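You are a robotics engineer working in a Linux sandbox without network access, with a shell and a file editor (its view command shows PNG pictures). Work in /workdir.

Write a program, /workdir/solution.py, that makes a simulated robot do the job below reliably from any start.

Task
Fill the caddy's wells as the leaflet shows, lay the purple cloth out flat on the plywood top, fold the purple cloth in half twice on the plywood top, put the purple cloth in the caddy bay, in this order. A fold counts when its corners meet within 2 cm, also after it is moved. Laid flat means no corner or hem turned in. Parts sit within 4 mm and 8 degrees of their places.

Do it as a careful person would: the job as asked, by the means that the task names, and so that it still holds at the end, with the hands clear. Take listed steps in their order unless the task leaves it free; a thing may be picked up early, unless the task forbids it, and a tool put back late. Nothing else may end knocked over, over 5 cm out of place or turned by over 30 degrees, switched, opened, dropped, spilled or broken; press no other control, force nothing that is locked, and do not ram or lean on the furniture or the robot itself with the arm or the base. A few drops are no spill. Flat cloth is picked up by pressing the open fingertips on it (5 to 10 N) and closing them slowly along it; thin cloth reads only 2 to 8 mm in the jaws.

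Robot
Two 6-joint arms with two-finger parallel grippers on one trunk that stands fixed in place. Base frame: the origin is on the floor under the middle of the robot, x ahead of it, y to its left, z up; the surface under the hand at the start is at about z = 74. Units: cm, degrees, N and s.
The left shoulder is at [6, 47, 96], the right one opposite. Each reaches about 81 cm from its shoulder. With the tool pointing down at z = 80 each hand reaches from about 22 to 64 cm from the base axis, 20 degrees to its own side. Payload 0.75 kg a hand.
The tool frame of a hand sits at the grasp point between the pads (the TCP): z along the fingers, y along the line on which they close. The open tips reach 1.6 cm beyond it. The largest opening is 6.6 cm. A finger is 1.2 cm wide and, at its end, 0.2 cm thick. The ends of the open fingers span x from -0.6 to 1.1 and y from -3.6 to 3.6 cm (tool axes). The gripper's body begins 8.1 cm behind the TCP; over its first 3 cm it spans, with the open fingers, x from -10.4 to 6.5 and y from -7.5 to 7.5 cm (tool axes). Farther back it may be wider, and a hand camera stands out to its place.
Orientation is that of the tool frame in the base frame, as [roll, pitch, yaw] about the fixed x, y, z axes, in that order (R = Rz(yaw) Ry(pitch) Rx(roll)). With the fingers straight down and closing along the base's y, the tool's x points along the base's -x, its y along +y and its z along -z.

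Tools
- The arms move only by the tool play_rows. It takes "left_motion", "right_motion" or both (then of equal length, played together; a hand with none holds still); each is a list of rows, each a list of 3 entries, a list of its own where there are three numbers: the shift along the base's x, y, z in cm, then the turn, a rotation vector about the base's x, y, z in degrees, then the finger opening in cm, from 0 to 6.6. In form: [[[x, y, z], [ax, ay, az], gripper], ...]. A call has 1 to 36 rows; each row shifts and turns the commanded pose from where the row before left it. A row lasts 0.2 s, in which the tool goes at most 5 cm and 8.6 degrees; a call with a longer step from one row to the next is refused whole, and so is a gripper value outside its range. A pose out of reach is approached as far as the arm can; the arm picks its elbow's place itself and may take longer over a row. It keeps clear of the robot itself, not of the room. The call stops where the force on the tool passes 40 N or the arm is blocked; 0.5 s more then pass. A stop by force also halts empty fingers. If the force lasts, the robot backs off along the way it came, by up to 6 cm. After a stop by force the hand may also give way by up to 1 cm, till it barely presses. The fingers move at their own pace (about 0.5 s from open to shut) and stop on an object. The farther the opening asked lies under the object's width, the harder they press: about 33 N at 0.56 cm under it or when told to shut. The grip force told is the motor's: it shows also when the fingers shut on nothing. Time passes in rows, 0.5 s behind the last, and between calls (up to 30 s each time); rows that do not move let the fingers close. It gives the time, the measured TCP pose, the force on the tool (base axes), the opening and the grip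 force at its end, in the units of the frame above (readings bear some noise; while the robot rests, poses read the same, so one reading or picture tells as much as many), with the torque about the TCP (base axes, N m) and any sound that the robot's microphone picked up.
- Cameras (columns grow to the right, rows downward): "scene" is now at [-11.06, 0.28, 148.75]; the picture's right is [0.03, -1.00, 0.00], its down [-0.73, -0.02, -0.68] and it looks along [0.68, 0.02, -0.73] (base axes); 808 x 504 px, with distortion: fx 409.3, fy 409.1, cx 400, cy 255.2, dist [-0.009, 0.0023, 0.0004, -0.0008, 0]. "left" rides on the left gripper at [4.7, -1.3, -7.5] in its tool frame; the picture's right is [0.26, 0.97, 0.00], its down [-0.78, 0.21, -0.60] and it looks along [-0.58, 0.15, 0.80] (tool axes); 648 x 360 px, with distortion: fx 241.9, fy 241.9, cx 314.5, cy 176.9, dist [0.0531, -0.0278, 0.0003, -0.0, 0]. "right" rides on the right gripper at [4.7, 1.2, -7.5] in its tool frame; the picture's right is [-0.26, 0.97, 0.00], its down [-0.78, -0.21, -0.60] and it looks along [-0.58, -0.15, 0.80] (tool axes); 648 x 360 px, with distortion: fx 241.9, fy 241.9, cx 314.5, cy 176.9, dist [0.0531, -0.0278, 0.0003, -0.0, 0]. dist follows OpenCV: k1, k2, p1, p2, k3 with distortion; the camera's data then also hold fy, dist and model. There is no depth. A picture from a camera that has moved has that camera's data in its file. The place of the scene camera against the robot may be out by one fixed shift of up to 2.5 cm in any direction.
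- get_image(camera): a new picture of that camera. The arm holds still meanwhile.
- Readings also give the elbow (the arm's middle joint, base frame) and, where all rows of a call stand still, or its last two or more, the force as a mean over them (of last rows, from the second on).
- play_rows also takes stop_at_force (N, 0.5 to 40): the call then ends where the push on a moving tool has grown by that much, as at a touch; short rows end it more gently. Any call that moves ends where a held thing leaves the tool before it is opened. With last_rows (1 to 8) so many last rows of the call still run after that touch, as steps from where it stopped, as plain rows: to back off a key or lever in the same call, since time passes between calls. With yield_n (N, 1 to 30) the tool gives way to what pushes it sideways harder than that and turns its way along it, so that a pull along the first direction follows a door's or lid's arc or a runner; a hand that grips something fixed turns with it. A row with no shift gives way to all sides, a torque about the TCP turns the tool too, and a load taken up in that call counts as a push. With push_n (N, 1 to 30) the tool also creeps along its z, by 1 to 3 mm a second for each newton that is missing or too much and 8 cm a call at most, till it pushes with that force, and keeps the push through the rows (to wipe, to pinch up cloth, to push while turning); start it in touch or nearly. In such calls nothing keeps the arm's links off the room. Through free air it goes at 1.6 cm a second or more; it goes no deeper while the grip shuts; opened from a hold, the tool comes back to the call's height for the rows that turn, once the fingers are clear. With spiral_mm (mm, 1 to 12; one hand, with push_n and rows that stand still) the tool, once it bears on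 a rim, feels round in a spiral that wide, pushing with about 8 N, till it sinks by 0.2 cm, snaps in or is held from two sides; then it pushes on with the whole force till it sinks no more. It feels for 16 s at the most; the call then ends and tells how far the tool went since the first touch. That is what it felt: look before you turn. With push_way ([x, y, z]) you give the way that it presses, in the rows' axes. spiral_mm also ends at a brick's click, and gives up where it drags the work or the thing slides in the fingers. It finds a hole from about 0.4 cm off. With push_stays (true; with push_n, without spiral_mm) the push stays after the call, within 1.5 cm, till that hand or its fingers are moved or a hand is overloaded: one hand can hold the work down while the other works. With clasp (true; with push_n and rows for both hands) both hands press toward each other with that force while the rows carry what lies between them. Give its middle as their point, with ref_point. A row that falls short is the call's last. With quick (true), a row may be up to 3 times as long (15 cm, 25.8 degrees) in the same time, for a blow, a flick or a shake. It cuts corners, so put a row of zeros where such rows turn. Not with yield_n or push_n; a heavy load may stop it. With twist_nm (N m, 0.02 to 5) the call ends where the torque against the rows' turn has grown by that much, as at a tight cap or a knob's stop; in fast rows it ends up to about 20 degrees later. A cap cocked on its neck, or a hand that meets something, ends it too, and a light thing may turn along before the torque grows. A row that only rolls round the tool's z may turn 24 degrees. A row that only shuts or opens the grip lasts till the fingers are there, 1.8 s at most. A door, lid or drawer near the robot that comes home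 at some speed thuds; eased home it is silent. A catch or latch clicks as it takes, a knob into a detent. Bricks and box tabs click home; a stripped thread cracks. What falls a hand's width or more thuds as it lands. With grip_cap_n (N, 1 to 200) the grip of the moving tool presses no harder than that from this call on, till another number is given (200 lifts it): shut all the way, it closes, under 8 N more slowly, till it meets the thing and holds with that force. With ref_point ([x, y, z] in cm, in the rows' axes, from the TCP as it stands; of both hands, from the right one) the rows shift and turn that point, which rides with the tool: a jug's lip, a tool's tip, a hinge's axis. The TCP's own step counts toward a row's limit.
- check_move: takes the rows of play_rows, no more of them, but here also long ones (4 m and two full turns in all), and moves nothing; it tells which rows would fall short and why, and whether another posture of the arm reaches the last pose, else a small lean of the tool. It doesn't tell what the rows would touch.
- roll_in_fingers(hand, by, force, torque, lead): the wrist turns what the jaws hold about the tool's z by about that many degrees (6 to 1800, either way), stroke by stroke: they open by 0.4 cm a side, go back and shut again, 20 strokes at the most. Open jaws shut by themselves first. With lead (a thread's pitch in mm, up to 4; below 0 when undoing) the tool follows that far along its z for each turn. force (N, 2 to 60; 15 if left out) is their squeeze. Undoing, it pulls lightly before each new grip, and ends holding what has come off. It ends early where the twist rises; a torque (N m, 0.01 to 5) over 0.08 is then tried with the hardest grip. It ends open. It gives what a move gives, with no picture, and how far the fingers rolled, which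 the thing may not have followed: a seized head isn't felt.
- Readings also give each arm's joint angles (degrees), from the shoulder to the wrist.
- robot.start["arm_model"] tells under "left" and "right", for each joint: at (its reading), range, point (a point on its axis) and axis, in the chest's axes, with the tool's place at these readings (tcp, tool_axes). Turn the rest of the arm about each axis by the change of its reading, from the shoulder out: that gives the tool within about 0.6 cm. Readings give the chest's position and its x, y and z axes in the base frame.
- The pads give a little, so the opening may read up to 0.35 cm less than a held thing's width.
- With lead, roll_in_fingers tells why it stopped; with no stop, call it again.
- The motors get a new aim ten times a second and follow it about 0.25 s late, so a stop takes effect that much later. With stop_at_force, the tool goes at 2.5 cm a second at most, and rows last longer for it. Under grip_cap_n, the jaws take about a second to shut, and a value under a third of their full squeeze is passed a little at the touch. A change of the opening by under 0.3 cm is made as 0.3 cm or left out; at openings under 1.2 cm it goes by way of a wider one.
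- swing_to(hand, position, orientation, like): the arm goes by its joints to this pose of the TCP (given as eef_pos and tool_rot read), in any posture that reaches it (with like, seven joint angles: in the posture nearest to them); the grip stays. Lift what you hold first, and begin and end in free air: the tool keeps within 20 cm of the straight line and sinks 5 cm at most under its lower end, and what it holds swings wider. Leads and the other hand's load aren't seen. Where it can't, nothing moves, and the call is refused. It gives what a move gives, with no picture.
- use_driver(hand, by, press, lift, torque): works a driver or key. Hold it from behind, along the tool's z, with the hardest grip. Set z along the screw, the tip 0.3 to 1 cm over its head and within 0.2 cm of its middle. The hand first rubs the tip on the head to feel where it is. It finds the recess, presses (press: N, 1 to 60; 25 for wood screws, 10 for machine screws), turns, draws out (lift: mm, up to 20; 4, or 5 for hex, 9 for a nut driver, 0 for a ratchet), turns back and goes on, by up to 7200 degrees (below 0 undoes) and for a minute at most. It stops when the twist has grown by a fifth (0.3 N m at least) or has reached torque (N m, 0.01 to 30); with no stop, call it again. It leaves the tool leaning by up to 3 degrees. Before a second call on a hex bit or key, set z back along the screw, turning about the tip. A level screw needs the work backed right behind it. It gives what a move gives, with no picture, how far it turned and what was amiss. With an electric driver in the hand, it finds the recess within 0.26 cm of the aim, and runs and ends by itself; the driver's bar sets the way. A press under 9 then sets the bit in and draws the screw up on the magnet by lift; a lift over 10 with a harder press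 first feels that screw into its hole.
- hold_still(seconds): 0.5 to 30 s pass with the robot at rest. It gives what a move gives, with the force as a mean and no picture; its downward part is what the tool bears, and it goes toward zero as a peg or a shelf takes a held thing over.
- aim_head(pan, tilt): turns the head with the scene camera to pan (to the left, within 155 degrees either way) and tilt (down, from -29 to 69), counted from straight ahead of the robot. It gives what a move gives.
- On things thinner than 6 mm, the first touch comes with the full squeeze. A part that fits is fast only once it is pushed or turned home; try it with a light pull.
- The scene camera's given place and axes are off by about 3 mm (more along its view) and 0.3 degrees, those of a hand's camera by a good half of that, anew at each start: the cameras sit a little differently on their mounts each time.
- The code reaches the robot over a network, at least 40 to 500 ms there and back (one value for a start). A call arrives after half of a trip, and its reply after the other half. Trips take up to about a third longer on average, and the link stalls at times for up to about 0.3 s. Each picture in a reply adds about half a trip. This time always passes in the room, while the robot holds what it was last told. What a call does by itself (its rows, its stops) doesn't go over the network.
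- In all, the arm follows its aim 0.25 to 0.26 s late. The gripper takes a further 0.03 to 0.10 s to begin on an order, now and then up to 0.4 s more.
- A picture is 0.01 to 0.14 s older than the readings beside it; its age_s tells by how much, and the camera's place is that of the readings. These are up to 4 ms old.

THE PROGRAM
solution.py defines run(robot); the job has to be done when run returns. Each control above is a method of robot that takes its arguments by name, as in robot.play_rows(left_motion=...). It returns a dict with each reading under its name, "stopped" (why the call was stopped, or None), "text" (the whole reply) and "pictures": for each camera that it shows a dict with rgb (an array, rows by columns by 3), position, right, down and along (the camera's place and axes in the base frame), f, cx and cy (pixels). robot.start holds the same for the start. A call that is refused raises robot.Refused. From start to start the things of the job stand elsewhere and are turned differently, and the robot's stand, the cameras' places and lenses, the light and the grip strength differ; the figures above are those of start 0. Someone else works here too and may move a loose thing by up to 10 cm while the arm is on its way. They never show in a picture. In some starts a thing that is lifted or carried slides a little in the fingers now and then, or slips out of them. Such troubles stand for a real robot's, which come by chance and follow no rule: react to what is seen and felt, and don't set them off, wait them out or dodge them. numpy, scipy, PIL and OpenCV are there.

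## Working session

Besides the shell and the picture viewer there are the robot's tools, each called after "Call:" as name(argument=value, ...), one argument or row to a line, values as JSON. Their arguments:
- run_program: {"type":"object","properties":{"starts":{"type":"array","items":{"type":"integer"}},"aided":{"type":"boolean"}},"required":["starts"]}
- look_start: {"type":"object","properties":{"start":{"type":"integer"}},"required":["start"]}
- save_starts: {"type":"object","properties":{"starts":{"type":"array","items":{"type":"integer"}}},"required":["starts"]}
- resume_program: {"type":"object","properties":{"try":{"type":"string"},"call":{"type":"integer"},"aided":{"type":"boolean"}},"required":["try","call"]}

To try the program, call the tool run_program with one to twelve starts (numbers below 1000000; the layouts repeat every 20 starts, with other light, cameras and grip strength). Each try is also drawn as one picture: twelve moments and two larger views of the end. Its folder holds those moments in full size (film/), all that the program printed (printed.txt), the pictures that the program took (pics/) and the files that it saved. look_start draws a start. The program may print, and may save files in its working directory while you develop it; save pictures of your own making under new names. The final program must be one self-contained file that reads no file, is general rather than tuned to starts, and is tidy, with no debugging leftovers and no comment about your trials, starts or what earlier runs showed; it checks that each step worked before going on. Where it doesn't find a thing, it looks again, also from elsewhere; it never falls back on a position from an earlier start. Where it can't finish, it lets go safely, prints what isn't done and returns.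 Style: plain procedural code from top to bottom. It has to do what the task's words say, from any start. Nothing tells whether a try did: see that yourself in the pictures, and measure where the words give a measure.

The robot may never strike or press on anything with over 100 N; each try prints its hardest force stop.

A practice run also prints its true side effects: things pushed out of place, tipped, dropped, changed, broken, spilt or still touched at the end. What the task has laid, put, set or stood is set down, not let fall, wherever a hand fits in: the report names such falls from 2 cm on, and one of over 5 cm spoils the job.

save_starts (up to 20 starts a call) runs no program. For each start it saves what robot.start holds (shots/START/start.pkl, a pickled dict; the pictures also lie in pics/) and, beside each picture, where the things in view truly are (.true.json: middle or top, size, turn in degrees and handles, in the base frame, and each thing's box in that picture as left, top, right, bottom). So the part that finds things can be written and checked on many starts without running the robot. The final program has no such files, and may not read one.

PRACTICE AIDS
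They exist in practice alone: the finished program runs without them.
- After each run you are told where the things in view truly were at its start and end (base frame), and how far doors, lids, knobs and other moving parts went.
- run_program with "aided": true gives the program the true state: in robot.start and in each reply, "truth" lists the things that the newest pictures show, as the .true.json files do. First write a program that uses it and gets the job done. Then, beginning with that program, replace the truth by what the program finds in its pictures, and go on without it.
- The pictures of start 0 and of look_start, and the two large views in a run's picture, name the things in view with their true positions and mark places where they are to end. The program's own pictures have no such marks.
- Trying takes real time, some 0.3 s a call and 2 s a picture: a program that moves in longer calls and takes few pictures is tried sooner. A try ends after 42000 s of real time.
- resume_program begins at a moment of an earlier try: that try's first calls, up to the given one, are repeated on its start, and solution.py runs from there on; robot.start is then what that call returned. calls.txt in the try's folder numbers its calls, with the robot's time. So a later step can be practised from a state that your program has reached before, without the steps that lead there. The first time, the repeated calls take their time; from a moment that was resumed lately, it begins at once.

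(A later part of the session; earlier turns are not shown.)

```bash
cd /workdir && wc -l src/*.py && cat src/packet.py
```

```text
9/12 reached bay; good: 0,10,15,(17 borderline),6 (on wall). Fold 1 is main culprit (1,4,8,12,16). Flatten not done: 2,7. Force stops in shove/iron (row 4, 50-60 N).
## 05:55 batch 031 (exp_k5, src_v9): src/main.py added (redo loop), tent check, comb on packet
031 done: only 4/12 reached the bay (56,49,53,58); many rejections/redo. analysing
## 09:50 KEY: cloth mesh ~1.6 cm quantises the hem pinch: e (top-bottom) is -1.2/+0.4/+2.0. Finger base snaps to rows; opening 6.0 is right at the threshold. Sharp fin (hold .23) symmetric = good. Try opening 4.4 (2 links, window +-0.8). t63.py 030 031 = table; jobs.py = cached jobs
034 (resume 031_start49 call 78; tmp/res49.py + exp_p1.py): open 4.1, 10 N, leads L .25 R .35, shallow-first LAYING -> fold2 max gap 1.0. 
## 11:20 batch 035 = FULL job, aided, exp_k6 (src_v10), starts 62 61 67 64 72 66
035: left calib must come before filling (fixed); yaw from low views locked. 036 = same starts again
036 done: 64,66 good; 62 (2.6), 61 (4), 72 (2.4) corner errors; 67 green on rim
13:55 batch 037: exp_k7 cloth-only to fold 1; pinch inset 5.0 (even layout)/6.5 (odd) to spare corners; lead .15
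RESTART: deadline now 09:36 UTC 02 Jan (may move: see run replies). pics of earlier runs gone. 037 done
   190 src/base.py
   159 src/caddy.py
    76 src/calib.py
   139 src/camera.py
   148 src/clothsee.py
    47 src/colours.py
   153 src/dev.py
   377 src/fill.py
   460 src/flatten.py
   101 src/fold.py
   140 src/grasp.py
   127 src/items.py
    79 src/main.py
   283 src/motion.py
   254 src/packet.py
   227 src/partsee.py
   151 src/room.py
   171 src/touch.py
  3282 total


# -------------------------------------- the second fold, and into the bay

# All layers of a folded cloth are held only by their faces, where they stand out over the top's left edge.
STRIP_OVERHANG, PACKET_OVERHANG, JAWS_OUT, FACE_LEAN, FACE_OPENING = 2.0, 2.15, 0.25, 75, 6.0
# The upper half is laid so much longer than the lower, for it creeps back when the cloth is carried.
UPPER_LEAD = 0.7
# A fresh fold stands up in a loop. Fingers that press this far from the packet's middle keep clear of it.
CLEAR_OF_LOOP = (1, -2)
# The way of the fingertips in the second fold: as shares of their reach from its line, along and up, and the tool's lean.
# It is low, so that the cloth rolls over and its free corners never hang down.
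TURNING = ((0.88, 0.15, 45), (0.66, 0.27, 5), (0.35, 0.28, -35), (-0.1, 0.25, -48), (-0.55, 0.2, -48), (-0.9, 0.15, -48))
TURNING_BACK = ((-0.85, 0.4, -35), (-0.3, 0.7, -10), (0.4, 0.6, 20), (0.85, 0.25, 45))
TURNING_AGAIN = tuple((far, min(high, 0.21), lean) for far, high, lean in TURNING[1:])
# How far right of the bay's middle the folded cloth's edge is seen when it lies in the middle.
SEEN_IN_BAY = 8.65


def folded_box(outline):
    """Middle, yaw (within 45 degrees) and the sides along x and y of the rectangle that fits the outline."""
    yaw = wrap(cv2.minAreaRect(outline.astype(np.float32))[2], 90)
    low, high = np.percentile(turned(outline, -yaw), [4, 96], axis=0)
    return turned((low + high) / 2, yaw), yaw, high - low


def fitted_box(points, box):
    """The box made to fit these points of its rim; a side that they don't show stays where it is."""
    middle, yaw, size = box

    def misses(values, scale):
        local = turned(points - middle, -yaw - values[4])
        gaps = np.c_[values[:2] - local, local - values[2:4]]
        ranked = np.sort(gaps, 1)
        return np.r_[ranked[:, 3] * (ranked[:, 2] < -1.0), 0.3 * scale * (values - np.r_[-size / 2, size / 2, 0])]

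    values = np.r_[-size / 2, size / 2, 0]
    for scale in (1.0, 0.3):
        values = least_squares(misses, values, args=(scale,), loss="cauchy", f_scale=scale).x
    return middle + turned((values[:2] + values[2:4]) / 2, yaw + values[4]), yaw + values[4], values[2:4] - values[:2]


def box_from_above(job, box, azimuth=0):
    """The box of the folded cloth as the left hand's camera sees it, or None; and the picture. Of a strip it sees the open side."""
    outline, seen, cam = close_outline(job, "left", box[0] + [5.0 if box[2][1] > 22 else -0.5, 0], 33, tool_rot(azimuth))
    if seen.sum() < 60:
        return None, cam
    if seen.mean() > 0.9:
        box = folded_box(outline)
    box = fitted_box(outline[seen], box)
    note("box", box, seen.mean())
    return box, cam


def box_on_top(job):
    """The box of the folded cloth as the head sees it, or None."""
    outline = look_at_cloth(job)
    return None if outline is None else folded_box(outline)


def measured_box(job, expected):
    """The box from above and the picture; where the cloth doesn't lie as expected, the head looks for it first."""
    box, cam = box_from_above(job, expected)
    if box is None or np.abs(box[2] - expected[2]).max() > 2 or np.linalg.norm(box[0] - expected[0]) > 4:
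        box = box_on_top(job)
        note("LOOK AGAIN", expected, box)
        if box is not None:
            box, cam = box_from_above(job, box)
    return box, cam


def edge_place(job, box):
    """The place on the top's left edge where the folded cloth is pushed over it."""
    x = max(box[0][0], 35.0, near_edge(job) + 10)
    return np.array([x, left_edge(job, x)])


def hang_over_edge(job, box, quarters, overhang):
    """Turn the folded cloth by so many quarter turns and push its left end over the top's edge. Gives its box there and the edge's y, or None."""
    length, (x, edge) = box[2][1], edge_place(job, box)
    for count in range(-quarters, 4):
        (middle, yaw, size), turns_left = box, max(-count, 0)
        swing, end = 100 * (turns_left > 0), np.array([x, edge + overhang - 7 - 6 * turns_left])
        press = np.array(CLEAR_OF_LOOP) if turns_left == 2 else turned([0, length / 2 - 7], swing)
        shove(job, middle + turned(press, yaw), yaw, swing - yaw, end)
        box, cam = measured_box(job, (end - turned(press, swing), 0.0, size))
        if box is None or abs(box[2][1] - length) > 4:
            return None
        middle, yaw, size = box
        if turns_left:
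            _gaps(job, "turned")  # DEV
            continue
        box = (middle + turned([0, (length - size[1]) / 2], yaw), yaw, np.array([size[0], length]))
        edge = edge_in_hand(job, cam, middle[0], 9.5)
        note("overhang", box[0][1] + length / 2 - edge, yaw, "seen", middle[1] + size[1] / 2 - edge); _gaps(job, "shoved")
        if abs(box[0][1] + length / 2 - edge - overhang) < 0.37 + 0.11 * count and abs(yaw) < 4 + count:
            return box, edge
    return None


def face_pose(job, xy, height, yaw, lean, slant):
    """The pose with the fingertips at this place, pointing down and to the right by lean and away from the robot by slant."""
    rot = rot_z(yaw) @ rot_x(-lean) @ tool_rot(0, slant)
    return at_height(xy, job["table"] + height) - rot @ TIP, rot


def below_rim(job, spot, gap, height, yaw, lean, slant):
    """The pose with the lower of the open fingertips this far outside the top's edge, and this high."""
    pos, rot = face_pose(job, spot + [0, gap + 0.5 * abs(math.sin(math.radians(slant)))], height, yaw, lean, slant)
    return pos - rot[:, 1] * FACE_OPENING / 2, rot


def grip_faces(job, spot, *attitude):
    """Shut the left hand on the cloth that stands out at this spot of the edge, the lower finger rising along the top's side."""
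    cross_to(job, "left", below_rim(job, spot, 4, 2.5, *attitude), FACE_OPENING)
    move(job, "left", [below_rim(job, spot, 4, -2.3, *attitude)], step=2.5)
    arrive(job, {"left": below_rim(job, spot, 1.2, -2.3, *attitude)}, 0.25, 2, step=1.5)
    low = below_rim(job, spot, JAWS_OUT, -1.9, *attitude)
    move(job, "left", [low], step=0.6, rest=1)
    _flaps(job, "open", ["left"], attitude[0], True)  # DEV
    # A finger that bears on the top's side would spring inward as it rises, and ruck the cloth up.
    blocked = tool_pose(job, "left")[0][1] - low[0][1] - 0.15
    note("blocked", blocked)
    if blocked > 0.05:
        move(job, "left", [(low[0] + [0, blocked, 0], low[1])])
    drift = face_pose(job, spot - [0, 0.1], 0.45, *attitude)[0] - low[0]
    play(job, "left", [(drift / 5, np.zeros(3), grip) for grip in (5.0, 4.0, 3.0, 2.0, 1.0)] + still_rows(0, 2), grip_cap_n=200)
    _flaps(job, "shut", ["left"], attitude[0], True)  # DEV
    return THINNEST_HOLD < job["left"]["opening"] < 2.0


def easiest(job, choices, poses_of):
    """The choice whose poses are least awkward for the left hand; each choice begins with its own cost."""
    costs = [choice[0] + sum(max(awkwardness(job, "left", pose, 1.0) - 5, 0) for pose in poses_of(*choice[1:])) for choice in choices]
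    note("easiest", min(costs), choices[int(np.argmin(costs))])
    return choices[int(np.argmin(costs))][1:]


def release_faces(job, way):
    """Open the fingers a little and draw them off the cloth along way, level at first."""
    set_grip(job, "left", job["left"]["opening"] + 1.3)
    pose = aimed_pose(job, "left")
    move(job, "left", [(pose[0] + at_height(way * far, high), pose[1]) for far, high in ((1.5, 0.5), (3.0, 2.5), (3.0, 8))], step=1.5)


def take_by_faces(job, box, quarters, overhang, across, slants):
    """Push the folded cloth over the edge and grip it there, so far across from its middle line. Gives its box and the hand's slant, or None."""
    for turns in (quarters, 0, 0):
        placed = hang_over_edge(job, box, turns, overhang)
        if placed is None:
            return None
        box, edge = placed
        along, line = direction(box[1] + 90), box[0] + turned([across, 0], box[1])
        spot = line + along * (edge - line[1]) / along[1]
        choices = [(0.3 * abs(lean - FACE_LEAN) + 0.1 * slant, lean, slant) for lean in range(45, 81, 5) for slant in slants]
        lean, slant = easiest(job, choices, lambda lean, slant: [below_rim(job, spot, 4, -2.3, box[1], lean, slant)])
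        if grip_faces(job, spot, box[1], lean, slant):
            return box, slant
        release_faces(job, along)
    return None


def corner_tucked(job, corner, yaw):
    """Whether the upper half's corner near the robot is turned under, which the head sees as a shaded step on its diagonal."""
    cam = scene_look(job)
    along, across = np.meshgrid(np.arange(2.5, 9, 0.25), np.linspace(-1.2, 1.2, 7), indexing="ij")
    places = corner + turned(np.c_[along.ravel(), across.ravel()], yaw + 45)
    pixels = project(cam, np.c_[places, np.full(len(places), job["table"] + 0.8)])
    shades = np.log(sample(cam["rgb"].astype(np.float32), pixels).reshape(len(along), -1).mean(1) + 1)
    note("TUCK", np.max(shades[6:] - shades[:-6]))
    return np.max(shades[6:] - shades[:-6]) > 0.22


def fold_again(job, box):
    """Turn the strip's left half over onto its right half. Gives the box where it should then lie, or None."""
    taken = take_by_faces(job, box, 0, STRIP_OVERHANG, 2.0, (0, 10, 20))
    if taken is None:
        return None
    (middle, yaw, size), slant = taken
    along, tips = direction(yaw + 90), fingertips(job, "left")[:2]
    reach = (tips - middle) @ along
    line = tips - reach * along
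    for way in (TURNING, TURNING_BACK + TURNING_AGAIN, TURNING_BACK + TURNING_AGAIN):
        arc = [face_pose(job, line + along * far * reach, high * reach, yaw, lean, slant) for far, high, lean in way]
        held = all(carry(job, {"left": [pose]}, step=2.2, rest=1) for pose in arc)
        arrive(job, {"left": face_pose(job, line - along * (reach + UPPER_LEAD), 1.5, yaw, -45, slant)}, 0.25, 2, step=1.5)
        _flaps(job, "laid 2", ["left"], yaw, True)  # DEV
        if not (held and corner_tucked(job, middle - turned([size[0] / 2, HALF], yaw), yaw)):
            break
    release_faces(job, -along)
    return (middle - along * HALF / 2, yaw, np.array([size[0], HALF])) if held else None


def bay_middle(job):
    return caddy_point(job["caddy"], (BAY_END + WALL - CADDY_HALF[0]) / 2, 0, 0)[:2]


def leaning_pose(job, xy, height, yaw, lean, slant):
    """A face pose that leans more where the arm's reach demands it."""
    poses = [face_pose(job, xy, height, yaw, more, slant) for more in range(lean, 88, 3)]
    return max(poses, key=lambda pose: min(joint_margin(joints_at(job, "left", *pose)), 1))


def bay_path(job, grip, short, slant):
    """The poses in which the hanging cloth is set down at the bay's right side and laid back; grip is where it is held, from its middle."""
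    yaw, hanging = job["caddy"]["yaw"], HALF / 2 + grip[1] - 0.5
    end = bay_middle(job) + turned(grip + [0, short - 1.0], yaw)
    stops = ((12, hanging + 5.5, 12), (12, hanging + 1.2, 12), (7, hanging - 1.5, 20), (3.5, hanging - 4.5, 28), (1, 4.5 + 0.3 * short, 36), (0, 2.0 + 0.5 * short, 42))
    return [leaning_pose(job, end - direction(yaw + 90) * far, high, yaw, lean, slant) for far, high, lean in stops]


def put_in_bay(job, box, quarters):
    """Take the folded cloth by its open end, so many quarter turns from the left, and lay it in the bay. Gives whether the hand held it."""
    overhang, across = PACKET_OVERHANG, -1.8
    spot, grip = edge_place(job, box) + [across, 0], np.array([across, box[2][1] / 2 - overhang])
    choices = [(0.1 * abs(slant) + 3 * short + 0.1 * math.degrees(math.asin(-bay_path(job, grip, short, slant)[1][1][1, 2])), short, slant)
               for short in (0, 1, 2, 3) for slant in range(-20, 41, 10)]
    short, slant = easiest(job, choices, lambda *choice: bay_path(job, grip, *choice) + [below_rim(job, spot, 4, -2.3, 0, 50, choice[1])])
    taken = take_by_faces(job, box, quarters, overhang, across, [slant])
    if taken is None:
        return False
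    (middle, yaw, _), _ = taken
    along, spot = direction(yaw + 90), fingertips(job, "left")[:2]
    note("grip", grip, turned(spot - middle, -yaw), short, slant)
    track_caddy(job, scene_look(job))
    path = [face_pose(job, spot - along * far, high, yaw, lean, slant) for far, high, lean in ((1.75, 5, 45), (6, 11.5, 22), (12, 18, 12))]
    laying = bay_path(job, turned(spot - middle, -yaw), short, slant)
    halfway = leaning_pose(job, np.mean([path[-1][0], laying[0][0]], 0)[:2], 18, yaw, 12, slant)
    held = carry(job, {"left": path + [halfway, laying[0]]}, step=3, rest=2)
    _flaps(job, "hung 3", ["left"], 0, True)  # DEV
    held = held and carry(job, {"left": laying[1:3]}, step=1.4, rest=1)
    _flaps(job, "landed 3", ["left"], 0, True)  # DEV
    held = held and carry(job, {"left": laying[3:]}, step=1.6, rest=2)
    _flaps(job, "laid 3", ["left"], 0, True)  # DEV
    release_faces(job, 0.6 * along)
    return held


def settle_in_bay(job, size):
    """Draw the folded cloth off the bay's left wall if it lies on that. Gives whether it then lies in the bay."""
    for tries_left in (2, 1, 0):
        box, _ = box_from_above(job, (bay_middle(job), job["caddy"]["yaw"], size), -90)
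        if box is None:
            return False
        right = box[0] - turned([0, box[2][1] / 2], box[1])
        offset = turned(right - bay_middle(job), -job["caddy"]["yaw"]) + [0, SEEN_IN_BAY]
        note("in bay", offset, box); _gaps(job, "bay")
        if not (tries_left and 1.2 < offset[1] < 8):
            break
        park(job, "left")
        way = direction(job["caddy"]["yaw"] - 90)
        slide(job, right - 2.5 * way, right + (offset[1] - 2.5) * way, "right", 1.3)
        park(job, "right")
    return np.abs(offset).max() < 2.3 and box[2].max() < 18.5
```

```bash
cd /workdir && cat src/flatten.py | sed -n '/^def lay_flat/,$p' && cat t143.py && cat src/main.py
```

```text
def lay_flat(job, goal):
    """Open the cloth out and bring it to where it can be folded. Gives its middle and yaw there, or None."""
    least, idle, lays, last, lack, cures, dressings, leeway, tours, smoothings = np.inf, 0, 0, None, np.inf, 0, 0, 9, 0, 0
    forget_corners(job)
    for _ in range(80):
        if job["time"] > DEV_LIMIT: return None  # DEV
        outline = look_at_cloth(job)
        if outline is None:
            return None
        share = area_of(outline) / CLOTH_SIDE ** 2
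        span = 2 * cv2.minEnclosingCircle(outline.astype(np.float32))[1]
        _see(job, share, span, idle)  # DEV
        stuck = idle >= (2 if share < 0.55 else 3 if share < 0.76 else 7)
        if stuck or share < 0.28 or (0 <= lays < 3 and share < 0.55 and span < 37):
            last = hang_and_lay(job, best_tip(job, outline, last, stuck and share < 0.6))
            least, idle, lays, lack, cures, tours = np.inf, 0, max(lays, 0) + 1, np.inf, 0, 0
            forget_corners(job)
            continue
        cloth = cloth_model(job, outline, lack == 0, 1.6 if lack == 0 else min(1.1 + 0.12 * cures, 1.35))
        if lack == 0 and cloth["lack"].any():
            job["passed"][:] = False
        if only_corners_lack(outline, cloth):
            tended = tend_corner(job, outline, cloth["square"][0], dressings)
            if tended == "dressed":
                least, idle, lack, dressings = np.inf, 0, np.inf, dressings + 1
            if tended:
                continue
            if job["passed"].all():
                cloth = cloth_model(job, outline, True, 1.8)
        lack, (middle, yaw) = np.sqrt(cloth["lack"]).sum(), cloth["square"]
        note("lack", lack, cloth["lack"].max(), cloth["square"], job["passed"] * 1, job["arched"] * 1)
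        to_arch = tours < 4 and not job["arched"].all()
        if lack == 0 and to_arch:
            tours += 1
        elif lack == 0 and place_cost(job, middle, yaw) > goal[2] + leeway:
            note("place", middle - goal[0], yaw, place_cost(job, middle, yaw), goal[2], leeway)
            leeway = min(leeway + 2, 25)
        elif lack == 0:
            if smoothings == 2 or not rippled_hem(job, middle, yaw):
                return middle, yaw
            slide(job, middle + direction(yaw) * (HALF - HOLD_INSET), middle + direction(yaw) * (HALF + 2))
            smoothings += 1
            continue
        idle = 0 if lack < (0.88 if share > 0.6 else 0.94) * least or lack == 0 else idle + 1
        least, lays, last = min(least, lack), -1, None
        if idle >= (1 if cures else 2) and share > 0.76 and cloth["lack"].max() < (10.5 if share > 0.82 else 6.5):
            open_over_edge(job, outline, -90 if cures else 90)
            cures += 1
        else:
            slide_toward(job, cloth, working_place(job) if to_arch else goal)
        job["passed"] &= lack == 0
    return None
# fold 2: gap from the fingertips to the lower half's end, by the hand's camera
import re,ast,glob,sys,numpy as np
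from jobs import *
from t71 import arr as arr2
def lower_end(job,cam,yaw):
    outline=outline_of(cam,job['table']+0.3)
    cam["hidden"] = cv2.dilate(cam["hidden"], np.ones((7, 7), np.uint8))
    seen = visible(cam, project(cam, np.c_[outline, np.full(len(outline), job["table"] + 0.3)]))
    P=turned(outline[seen]-fingertips(job,'left')[:2],-yaw)
    P=P[(P[:,1]<0.7)&(P[:,1]>-4.5)&(np.abs(P[:,0])<8)]
    return P
rows=[]
for d in sorted(sum([glob.glob('runs/%s_start*'%r) for r in sys.argv[1:]],[])):
    L=open(d+'/log.txt').read().split('\n')
    k=[i for i,l in enumerate(L) if 'GAPS fold2' in l]
    if not k: continue
    k=k[-1];j=[i for i,l in enumerate(L[:k]) if 'GAPS fold1' in l][-1]
    f=arr2(L[j]);o=np.argsort(f[:,1]);r,l_=o[:2],o[2:];S={};T={};blocked=np.nan
    for l in L[j:k]:
        m=re.search(r'FLAPS (open|shut|laid 2) left tip (\[.*?\]) hold ([\d.]+) (.*) top',l)
        if m:
            T[m[1]]=np.array(ast.literal_eval(m[2]));S[m[1]]=np.array([ast.literal_eval(v) for k_,v in re.findall(r'([A-D])(\[.*?\])',m[4])]);hold=float(m[3]);i=recno(l)
        if '] box (' in l: box=eval(l[l.index('box')+4:l.rindex(')')+1],{'array':np.array,'np':np})
        if '] overhang' in l: yaw=float(l.split()[5]);ov=float(l.split()[4]);seen=float(l.split()[-1])
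        if '] easiest' in l: lean=float(l.split()[-2][:-1])
        if '] blocked' in l: blocked=float(l.split()[-1])
    al=np.array([-np.sin(np.radians(yaw)),np.cos(np.radians(yaw))])
    c=arr2(L[k]);cy=c[:,:2]@al;lead=cy[r].mean()-cy[l_].mean()
    t0,t1=T['shut'][:2]@al,T['laid 2'][:2]@al
    edge=box[0][1]+box[2][1]/2-seen
    est=edge+ov-T['shut'][1]
    R=recs(d,False);job=job_of(d[5:])
    for l in L[:k]:
        if '] felt' in l and recno(l)<i: job['left']['errors'][8]-=0.7*np.clip(float(l.split()[-1])-.3,-.5,.5)
    while 'left' not in R[i]['reply']['pictures']: i-=1
    at(job,R,i);cam=hand_look(job,'left');P=lower_end(job,cam,yaw)
    gap=-np.median(P[:,1])
    v=[lead,gap,-S['laid 2'][r,1].mean(),lead+gap,est,seen-ov+est,hold,blocked,lean]
    rows.append(v);print(d[-3:],'lead %5.2f gap seen %5.2f true %5.2f | beyond %5.2f est %5.2f est2 %5.2f hold %.2f blocked %5.2f lean %d'%tuple(v),len(P),P[:,0].min().round(1),P[:,0].max().round(1),P[:,1].std().round(2))
A=np.array(rows);print(A.mean(0).round(2),A.std(0).round(2));pickle.dump(A,open('tmp/t143.pkl','wb'))
for cols in ([1],[1,4],[1,5],[1,6],[1,4,6],[1,8],[1,4,6,8]):
    X=np.c_[A[:,cols],np.ones(len(A))];w=np.linalg.lstsq(X,A[:,0],rcond=None)[0];print(cols,w.round(2),(A[:,0]-X@w).std().round(2))


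# ------------------------------------------------------------ the whole job

# The least and the most that an evenly folded cloth measures, and the deepest notch that its corners show.
STRIP_SIZES, PACKET_SIZES, DEEPEST_NOTCH = np.array([(13.3, 28.3), (16.3, 31.2)]), np.array([13.3, 16.4]), 0.42


def measures(box, sizes, leeway=0.0):
    note("measures", box and box[2])
    return box is not None and np.all(box[2] > sizes[0] - leeway) and np.all(box[2] < sizes[1] + leeway)


def fold_twice(job, middle, yaw, leeway):
    """Fold the flat cloth in half and, if its layers have come out even, once more. Gives its box if they are even then, else None."""
    _gaps(job, "flat")  # DEV
    strip = box_on_top(job) if fold_once(job, middle, yaw) else None
    _gaps(job, "fold1")  # DEV
    if not measures(strip, STRIP_SIZES, leeway) or max(corner_notch(job, strip, side) for side in (-1, 1)) > DEEPEST_NOTCH + leeway:
        return None
    if job["time"] < job["v"].pop("redo", 0): return note("FORCED REDO")  # DEV
    box = fold_again(job, strip)
    box = box and measured_box(job, box)[0]
    _gaps(job, "fold2")  # DEV
    return box if measures(box, PACKET_SIZES, leeway) else None


def fold_and_stow(job):
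    """Lay the cloth flat, fold it and put it in the bay, beginning anew where a step goes wrong. Gives what isn't done."""
    undone, box = "the cloth is not laid flat, folded and put in the bay", None
    for leeway in (0.0, 0.0, 0.3, 0.6, 1.2, 1.2):
        park(job, "left")
        track_caddy(job, scene_look(job))
        quarters = 0
        if not measures(box, PACKET_SIZES, leeway + 0.3):
            flat = lay_flat(job, folding_place(job))
            note("FLAT", flat)
            if flat is None:
                break
            undone, box, quarters = "the cloth is not folded and put in the bay", fold_twice(job, *flat, leeway), 2
        if box is None:
            continue
        if put_in_bay(job, box, quarters):
            if not settle_in_bay(job, box[2]):
                return "the folded cloth doesn't lie well in the bay"
            return None if measures(box, PACKET_SIZES) else "the corners of the cloth in the bay may not meet"
        undone, box = "the folded cloth is not in the bay", box_on_top(job)
    return undone


def do_job(job):
    """Gives what isn't done, or None."""
    move_together(job, {hand: [(PARK[hand], tool_rot(0))] for hand in HANDS}, step=4.8, turn=8)
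    if not find_caddy(job):
        return "nothing is done, for the caddy wasn't found"
    if job["robot"].truth: _shift(job)  # DEV
    for hand in HANDS:
        if not any(calibrate(job, hand) for _ in range(2)):
            return f"nothing is done, for the {hand} hand couldn't see the caddy"
        park(job, hand)
    if job["v"]["skip"]: job["seated"] = set(PARTS)  # DEV
    if not fill_wells(job):
        return "the cloth is untouched, and these parts are not in their wells: " + ", ".join(sorted(set(PARTS) - job["seated"]))
    park(job, "right")
    return fold_and_stow(job)


def run(robot):
    robot = _Spy(robot)  # DEV
    job = new_job(robot)
    job["v"] = _variant(job)  # DEV
    try:
        undone = do_job(job)
        for hand in HANDS:
            park(job, hand)
    except robot.Refused as refusal:
        undone = f"the job was broken off, for a move was refused ({refusal})"
    print("Not done: " + undone if undone else "Done.")
    note("END", undone); _gaps(job, "end")
```

```bash
cd /workdir && cat src/clothsee.py && grep -n "^def arrive" -A32 src/motion.py && grep -n "^def carry" -A22 src/touch.py && grep -n "^def hand_look" -A16 src/*.py && cat exp_k8.py && cat mkfinal.py
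```

```text
# -------------------------------------------------------- seeing the cloth

CLOTH_SIDE = 30.0
HALF = CLOTH_SIDE / 2


def neutral_of(cam):
    """The camera's colour cast, read from the grey things in the picture."""
    values = tints(cam, 0)[::3, ::3].reshape(-1, 2)
    neutral = np.zeros(2)
    for width in (0.2, 0.12, 0.08):
        near = values[np.linalg.norm(values - neutral, axis=1) < width]
        if len(near) > 100:
            neutral = np.median(near, 0)
    return neutral.astype(np.float32)


def purple_mask(cam):
    """The pixels of the largest purple thing in the picture."""
    red, blue = np.moveaxis(tints(cam, neutral_of(cam)), 2, 0)
    loose = cv2.morphologyEx(((blue > 0.08) & (red > 0.03)).astype(np.uint8), cv2.MORPH_OPEN, np.ones((2, 2), np.uint8))
    loose = np.roll(loose, (-1, -1), (0, 1)) | loose
    loose &= ((blue > 0.08) & (red > 0.03))
    count, labels = cv2.connectedComponents(cv2.morphologyEx(loose, cv2.MORPH_CLOSE, np.ones((3, 3), np.uint8)))
    sure = np.bincount(labels[(blue > 0.3) & (red > 0.14) & (red < blue + 0.15)], minlength=count)
    sure[0] = 0
    return ndimage.binary_fill_holes((sure > max(40, 0.15 * sure.max()))[labels]).astype(np.uint8)


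def outline_of(cam, z):
    """The cloth's outline on the level plane z: points 0.25 cm apart, anticlockwise; None if it isn't in view."""
    smooth = cv2.GaussianBlur(cv2.resize(purple_mask(cam) * 255, None, fx=3, fy=3, interpolation=cv2.INTER_LINEAR), (0, 0), 1.2)
    contours, _ = cv2.findContours((smooth > 110).astype(np.uint8), cv2.RETR_EXTERNAL, cv2.CHAIN_APPROX_NONE)
    if not contours:
        return None
    points = on_plane(cam, (max(contours, key=cv2.contourArea)[:, 0] - 1) / 3, z)[:, :2]
    if cv2.contourArea(points.astype(np.float32), True) < 0:
        points = points[::-1]
    points = ndimage.gaussian_filter1d(points, 1.5, axis=0, mode="wrap")
    along = np.r_[0, np.cumsum(np.linalg.norm(np.roll(points, -1, 0) - points, axis=1))]
    steps = np.arange(0, along[-1], 0.25)
    return np.stack([np.interp(steps, along[:-1], points[:, k], period=along[-1]) for k in (0, 1)], 1)


def area_of(outline):
    return cv2.contourArea(outline.astype(np.float32))


def middle_of(outline):
    moments = cv2.moments(outline.astype(np.float32))
    return np.array([moments["m10"], moments["m01"]]) / max(moments["m00"], 1e-6)


def tips_of(outline, arm=3.5, bluntest=142):
    """The outline's outward corners: place, opening angle and the direction into the cloth."""
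    span = int(arm / 0.25)
    ahead, behind = np.roll(outline, -span, 0) - outline, np.roll(outline, span, 0) - outline
    angle = np.degrees(np.arctan2(ahead[:, 0] * behind[:, 1] - ahead[:, 1] * behind[:, 0], np.sum(ahead * behind, 1))) % 360
    found = np.flatnonzero((angle == ndimage.minimum_filter1d(angle, span + 1, mode="wrap")) & (angle < bluntest))
    return [{"xy": outline[k], "angle": float(angle[k]), "inward": heading(ahead[k]) + angle[k] / 2, "index": int(k)}
            for k in found]


def squares_for(outline, seen):
    """Where the cloth would lie with its flaps opened, as middles and yaws: the likeliest first, then those nearly as likely."""
    tangent = np.roll(outline, -4, 0) - np.roll(outline, 4, 0)
    tangent /= np.maximum(np.linalg.norm(tangent, axis=1, keepdims=True), 1e-6)
    found = []
    for yaw in np.arange(-45, 45, 1.0):
        points, along = turned(outline, -yaw), np.abs(turned(tangent, -yaw))
        choices = []
        for values, slant in zip(points.T, along.T):
            shifts = np.array([values.min() + HALF, values.max() - HALF])[:, None] + np.outer([1, -1], np.arange(-0.2, 1.5, 0.1))
            beyond = np.abs(values - shifts[..., None]) - HALF
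            on_hems = 0.25 * np.sum(np.exp(-(beyond / 0.7) ** 2) * (slant < 0.3) * seen - np.clip(beyond - 0.8, 0, 3), -1)
            choices.append([(merits.max(), tried[np.argmax(merits)]) for merits, tried in zip(on_hems, shifts)])
        found += [(a + b, yaw, x, y) for a, x in choices[0] for b, y in choices[1]]
    found.sort(reverse=True)
    return [(turned([x, y], yaw), yaw) for score, yaw, x, y in found
            if score > found[0][0] - 5 and not 0 < abs(wrap(yaw - found[0][1], 90)) < 5]


def normals_of(outline, span=12):
    ahead = np.roll(outline, -span, 0) - np.roll(outline, span, 0)
    return turned(ahead / np.maximum(np.linalg.norm(ahead, axis=1, keepdims=True), 1e-6), -90)


def lacks_of(outline, middle, yaw):
    """How far each point of the outline has to move outward to get to this square's hems."""
    points, normals = turned(outline - middle, -yaw), turned(normals_of(outline), -yaw)
    return np.maximum(np.min((HALF - np.sign(normals) * points) / np.maximum(np.abs(normals), 1e-3), 1), 0)


def depths_in(outline, points):
    contour = outline.astype(np.float32)
    return np.array([cv2.pointPolygonTest(contour, (float(x), float(y)), True) for x, y in points])


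def edge_along(points, axis, expected, across, span):
    """Where on an axis an edge lies, read within span of a place across it, from the points nearest to that; nan if it isn't seen."""
    off = np.abs(points[:, 1 - axis] - across)
    near = np.flatnonzero((np.abs(points[:, axis] - expected) < 2.0) & (off < span))
    return np.median(points[near[np.argsort(off[near])[:32]], axis]) if len(near) >= 8 else np.nan


def look_at_cloth(job):
    """The cloth's outline as the head sees it with the hands out of the way; None if it isn't found."""
    rot = tool_rot(np.clip(heading(-aimed_pose(job, "left")[1][:, 0]), -60, 60))
    cross_to(job, "left", (PARK["left"] + [4, 0, -2], rot), rest=2)
    resync(job, ["left"])
    cam = scene_look(job)
    return outline_of(cam, job["table"] + 0.2)


def close_outline(job, hand, target, distance, rot):
    """The cloth's outline in the hand's camera, which looks at target; which of its points are true edges; and the picture."""
    poses = [viewing_pose(job, hand, at_height(target, job["table"]), distance, tool_rot(heading(-rot[:, 0]), tilt))
             for tilt in sorted(range(-30, 41, 5), key=abs)]
    cross_to(job, hand, max(poses, key=lambda pose: min(joint_margin(joints_at(job, hand, *pose)), 2)), FULL_OPEN, rest=2)
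    resync(job, [hand])
    return outline_in_hand(job, hand)


def outline_in_hand(job, hand):
    cam = hand_look(job, hand)
    outline = outline_of(cam, job["table"] + 0.2)
    if outline is None:
        return np.zeros((0, 2)), np.zeros(0, bool), cam
    cam["hidden"] = cv2.dilate(cam["hidden"], np.ones((7, 7), np.uint8))
    seen = visible(cam, project(cam, np.c_[outline, np.full(len(outline), job["table"] + 0.2)]))
    return outline, ndimage.minimum_filter1d(seen, 5, mode="wrap"), cam


def edge_in_hand(job, cam, x, covered):
    """The y of the top's left edge at x, as this picture shows it to both sides of the cloth, which may cover so much of each."""
    expected, offsets = left_edge(job, x), np.arange(-3, 3.01, 0.1)
    places = lattice(x + np.r_[-13:-covered:0.3, covered:16:0.3], expected + offsets, [job["table"]])
    pixels = project(cam, places).reshape(-1, len(offsets), 2)
    pixels = pixels[visible(cam, pixels).all(1)]
    if len(pixels) < 8:
        note("edge unseen")
        return expected
    woodiness = np.median(sample(tints(cam, 0), pixels) @ unit(WOOD_TINT), 0)
    fall = -ndimage.gaussian_filter1d(woodiness, 2, order=1)[10:-10]
    note("edge", offsets[10 + np.argmax(fall)], fall.max(), len(pixels))
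    return expected + offsets[10 + np.argmax(fall)] * (fall.max() > 0.012)
170:def arrive(job, poses, tolerance, tries=3, **options):
171-    """Bring the hands to these poses, correcting until they are within tolerance of them in the level."""
172-    for _ in range(tries):
173-        stopped = move_together(job, {hand: [pose] for hand, pose in poses.items()}, rest=2, **options)
174-        miss = max(np.linalg.norm((tool_pose(job, hand)[0] - pose[0])[:2]) for hand, pose in poses.items())
175-        note("arrive", [(tool_pose(job, hand)[0] - pose[0]).round(2).tolist() for hand, pose in poses.items()])
176-        resync(job, poses, 0.8)
177-        if miss < tolerance or stopped:
178-            break
179-    return miss
180-
181-
182-def raised(pose, height):
183-    return pose[0] + height * UP, pose[1]
184-
185-
186-def backed(pose, distance):
187-    return pose[0] - distance * pose[1][:, 2], pose[1]
188-
189-
190-def run_up(job, hand, pose, onward):
191-    """A pose short of this one, from which every joint arrives turning the way that it will go on."""
192-    q = joints_at(job, hand, *pose)
193-    way = joints_at(job, hand, *onward) - q
194-    return true_pose(hand, job[hand]["errors"], q - np.where(way > -0.05, 1, -1) * np.maximum(np.abs(way), 0.4))
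195-
196-
197-def withdraw(job, hand, poses, step=2.5):
198-    """Take the hand out into free air, and make sure that it has got there."""
199-    move(job, hand, poses, step=step, rest=2)
200-    short = np.linalg.norm(aimed_pose(job, hand)[0] - tool_pose(job, hand)[0])
201-    note("withdrawn", tool_pose(job, hand)[0] - aimed_pose(job, hand)[0])
202-    resync(job, [hand])
102:def carry(job, paths, **options):
103-    """Move hands that hold the cloth, going on where only a part of it has slid out. Gives whether they still hold it."""
104-    for _ in range(4):
105-        if not move_together(job, paths, **options) or not holds_cloth(job, paths):
106-            break
107-        hand = next(iter(paths))
108-        places = np.array([pos for pos, _ in paths[hand]])
109-        far = np.linalg.norm(places - tool_pose(job, hand)[0], axis=1)
110-        near = int(np.argmin(far))
111-        passed = near + 1 < len(far) and far[near + 1] < np.linalg.norm(places[near + 1] - places[near])
112-        paths = {hand: path[near + passed:] for hand, path in paths.items()}
113-    note("carried", [(fingertips(job, h).round(1).tolist(), job[h]["opening"]) for h in paths])
114-    return holds_cloth(job, paths)
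115-
116-
117-def let_go(job, hands, way, opening):
118-    """Open the fingers a little and draw them off the cloth, upward and along way."""
119-    play_together(job, {hand: still_rows(opening, 2) for hand in hands})
120-    poses = {hand: aimed_pose(job, hand) for hand in hands}
121-    paths = {hand: [reaching_pose(job, hand, (pos + rot @ TIP)[:2] + way * far, (pos + rot @ TIP)[2] - job["table"] + high, rot)
122-                    for far, high in ((0.5, 2.2), (1.5, 5), (1.5, 10))] for hand, (pos, rot) in poses.items()}
123-    if move_together(job, paths, step=2.5):
124-        move_together(job, {hand: path[-1:] for hand, path in paths.items()}, step=2.5)
src/motion.py:258:def hand_look(job, hand):
src/motion.py-259-    """A new picture from the hand's camera, placed by what is known of the arm's errors."""
src/motion.py-260-    arm = job[hand]
src/motion.py-261-    cam = camera_of(job["robot"].get_image(camera=hand)["pictures"][hand])
src/motion.py-262-    rot = cam["axes"].T @ arm["mount"][1]
src/motion.py-263-    pos = cam["pos"] - rot @ arm["mount"][0]
src/motion.py-264-    arm.update(read=(pos, rot), q=inverse(hand, pos, rot))
src/motion.py-265-    cam.update(hidden=finger_mask(cam, pos, rot, arm["opening"]), q=arm["q"], hand=hand, light=job["light"].get(hand))
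src/motion.py-266-    return placed_camera(job, cam)
src/motion.py-267-
src/motion.py-268-
src/motion.py-269-def placed_camera(job, cam):
src/motion.py-270-    arm = job[cam["hand"]]
src/motion.py-271-    pos, axes = true_camera(cam["hand"], arm["errors"], cam["q"], arm["mount"])
src/motion.py-272-    return dict(cam, pos=pos, axes=axes)
src/motion.py-273-
src/motion.py-274-


DEV_LIMIT = 1700


def _variant(job):
    note('LAYOUT', _layout(job))
    return dict(skip=False)
"""Tidy build: the modules without their development lines -> final.py (and solution.py with 'install')."""
import ast, re, sys, builtins, collections
text = ''.join(open(f'src/{m}.py').read() for m in open('src/ORDER').read().split())
text = ''.join(l for l in text.splitlines(True) if not l.rstrip().endswith('# DEV'))
lines = text.splitlines(True)
def is_dev(node):
    return (isinstance(node, ast.Expr) and isinstance(node.value, ast.Call) and isinstance(node.value.func, ast.Name)
            and (node.value.func.id == 'note' or node.value.func.id.startswith('_')))
statements = [n for n in ast.walk(ast.parse(text)) if isinstance(n, ast.stmt)]
gone = {k for n in statements if is_dev(n) for k in range(n.lineno, n.end_lineno + 1)}
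for n in statements:
    assert is_dev(n) or n.lineno not in gone, lines[n.lineno - 1]
text = open('src/HEAD').read() + ''.join(l for k, l in enumerate(lines, 1) if k not in gone)
tree = ast.parse(text)
assert not re.search(r'\bnote\b|DEV|truth|\b_[a-z]+\(', text), re.findall(r'.*(?:\bnote\b|DEV|truth|\b_[a-z]+\().*', text)
loads = collections.Counter(n.id for n in ast.walk(tree) if isinstance(n, ast.Name) and isinstance(n.ctx, ast.Load))
top = set()
for node in tree.body:
    if isinstance(node, ast.FunctionDef):
        assert node.name not in top, node.name
        top.add(node.name)
    elif isinstance(node, ast.Assign):
        names = {n.id for t in node.targets for n in ast.walk(t) if isinstance(n, ast.Name) and isinstance(n.ctx, ast.Store)}
        assert not names & top, names
        top |= names
    elif isinstance(node, (ast.Import, ast.ImportFrom)):
        top |= {(a.asname or a.name) for a in node.names}
print('unused at top:', sorted(n for n in top if not loads[n] and n != 'run'))
for node in tree.body:
    if isinstance(node, ast.FunctionDef):
        stored = {n.id for n in ast.walk(node) if isinstance(n, ast.Name) and isinstance(n.ctx, ast.Store)}
        stored |= {a.arg for n in ast.walk(node) if isinstance(n, ast.arguments) for a in n.args + n.kwonlyargs + [x for x in (n.vararg, n.kwarg) if x]}
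        stored |= {n.name for n in ast.walk(node) if isinstance(n, (ast.FunctionDef, ast.ExceptHandler)) and n is not node}
        used = {n.id for n in ast.walk(node) if isinstance(n, ast.Name) and isinstance(n.ctx, ast.Load)}
        if stored - used - {'_'}: print('unused in', node.name, stored - used - {'_'})
        if used - stored - top - set(dir(builtins)): print('UNDEFINED in', node.name, used - stored - top - set(dir(builtins)))
        if stored & top: print('shadows in', node.name, stored & top)
print('longest line', max(map(len, text.splitlines())), 'lines', text.count('\n'), 'over 140:', sum(len(l) > 140 for l in text.splitlines()))
open('final.py', 'w').write(text)
if 'install' in sys.argv: open('solution.py', 'w').write(text)
```

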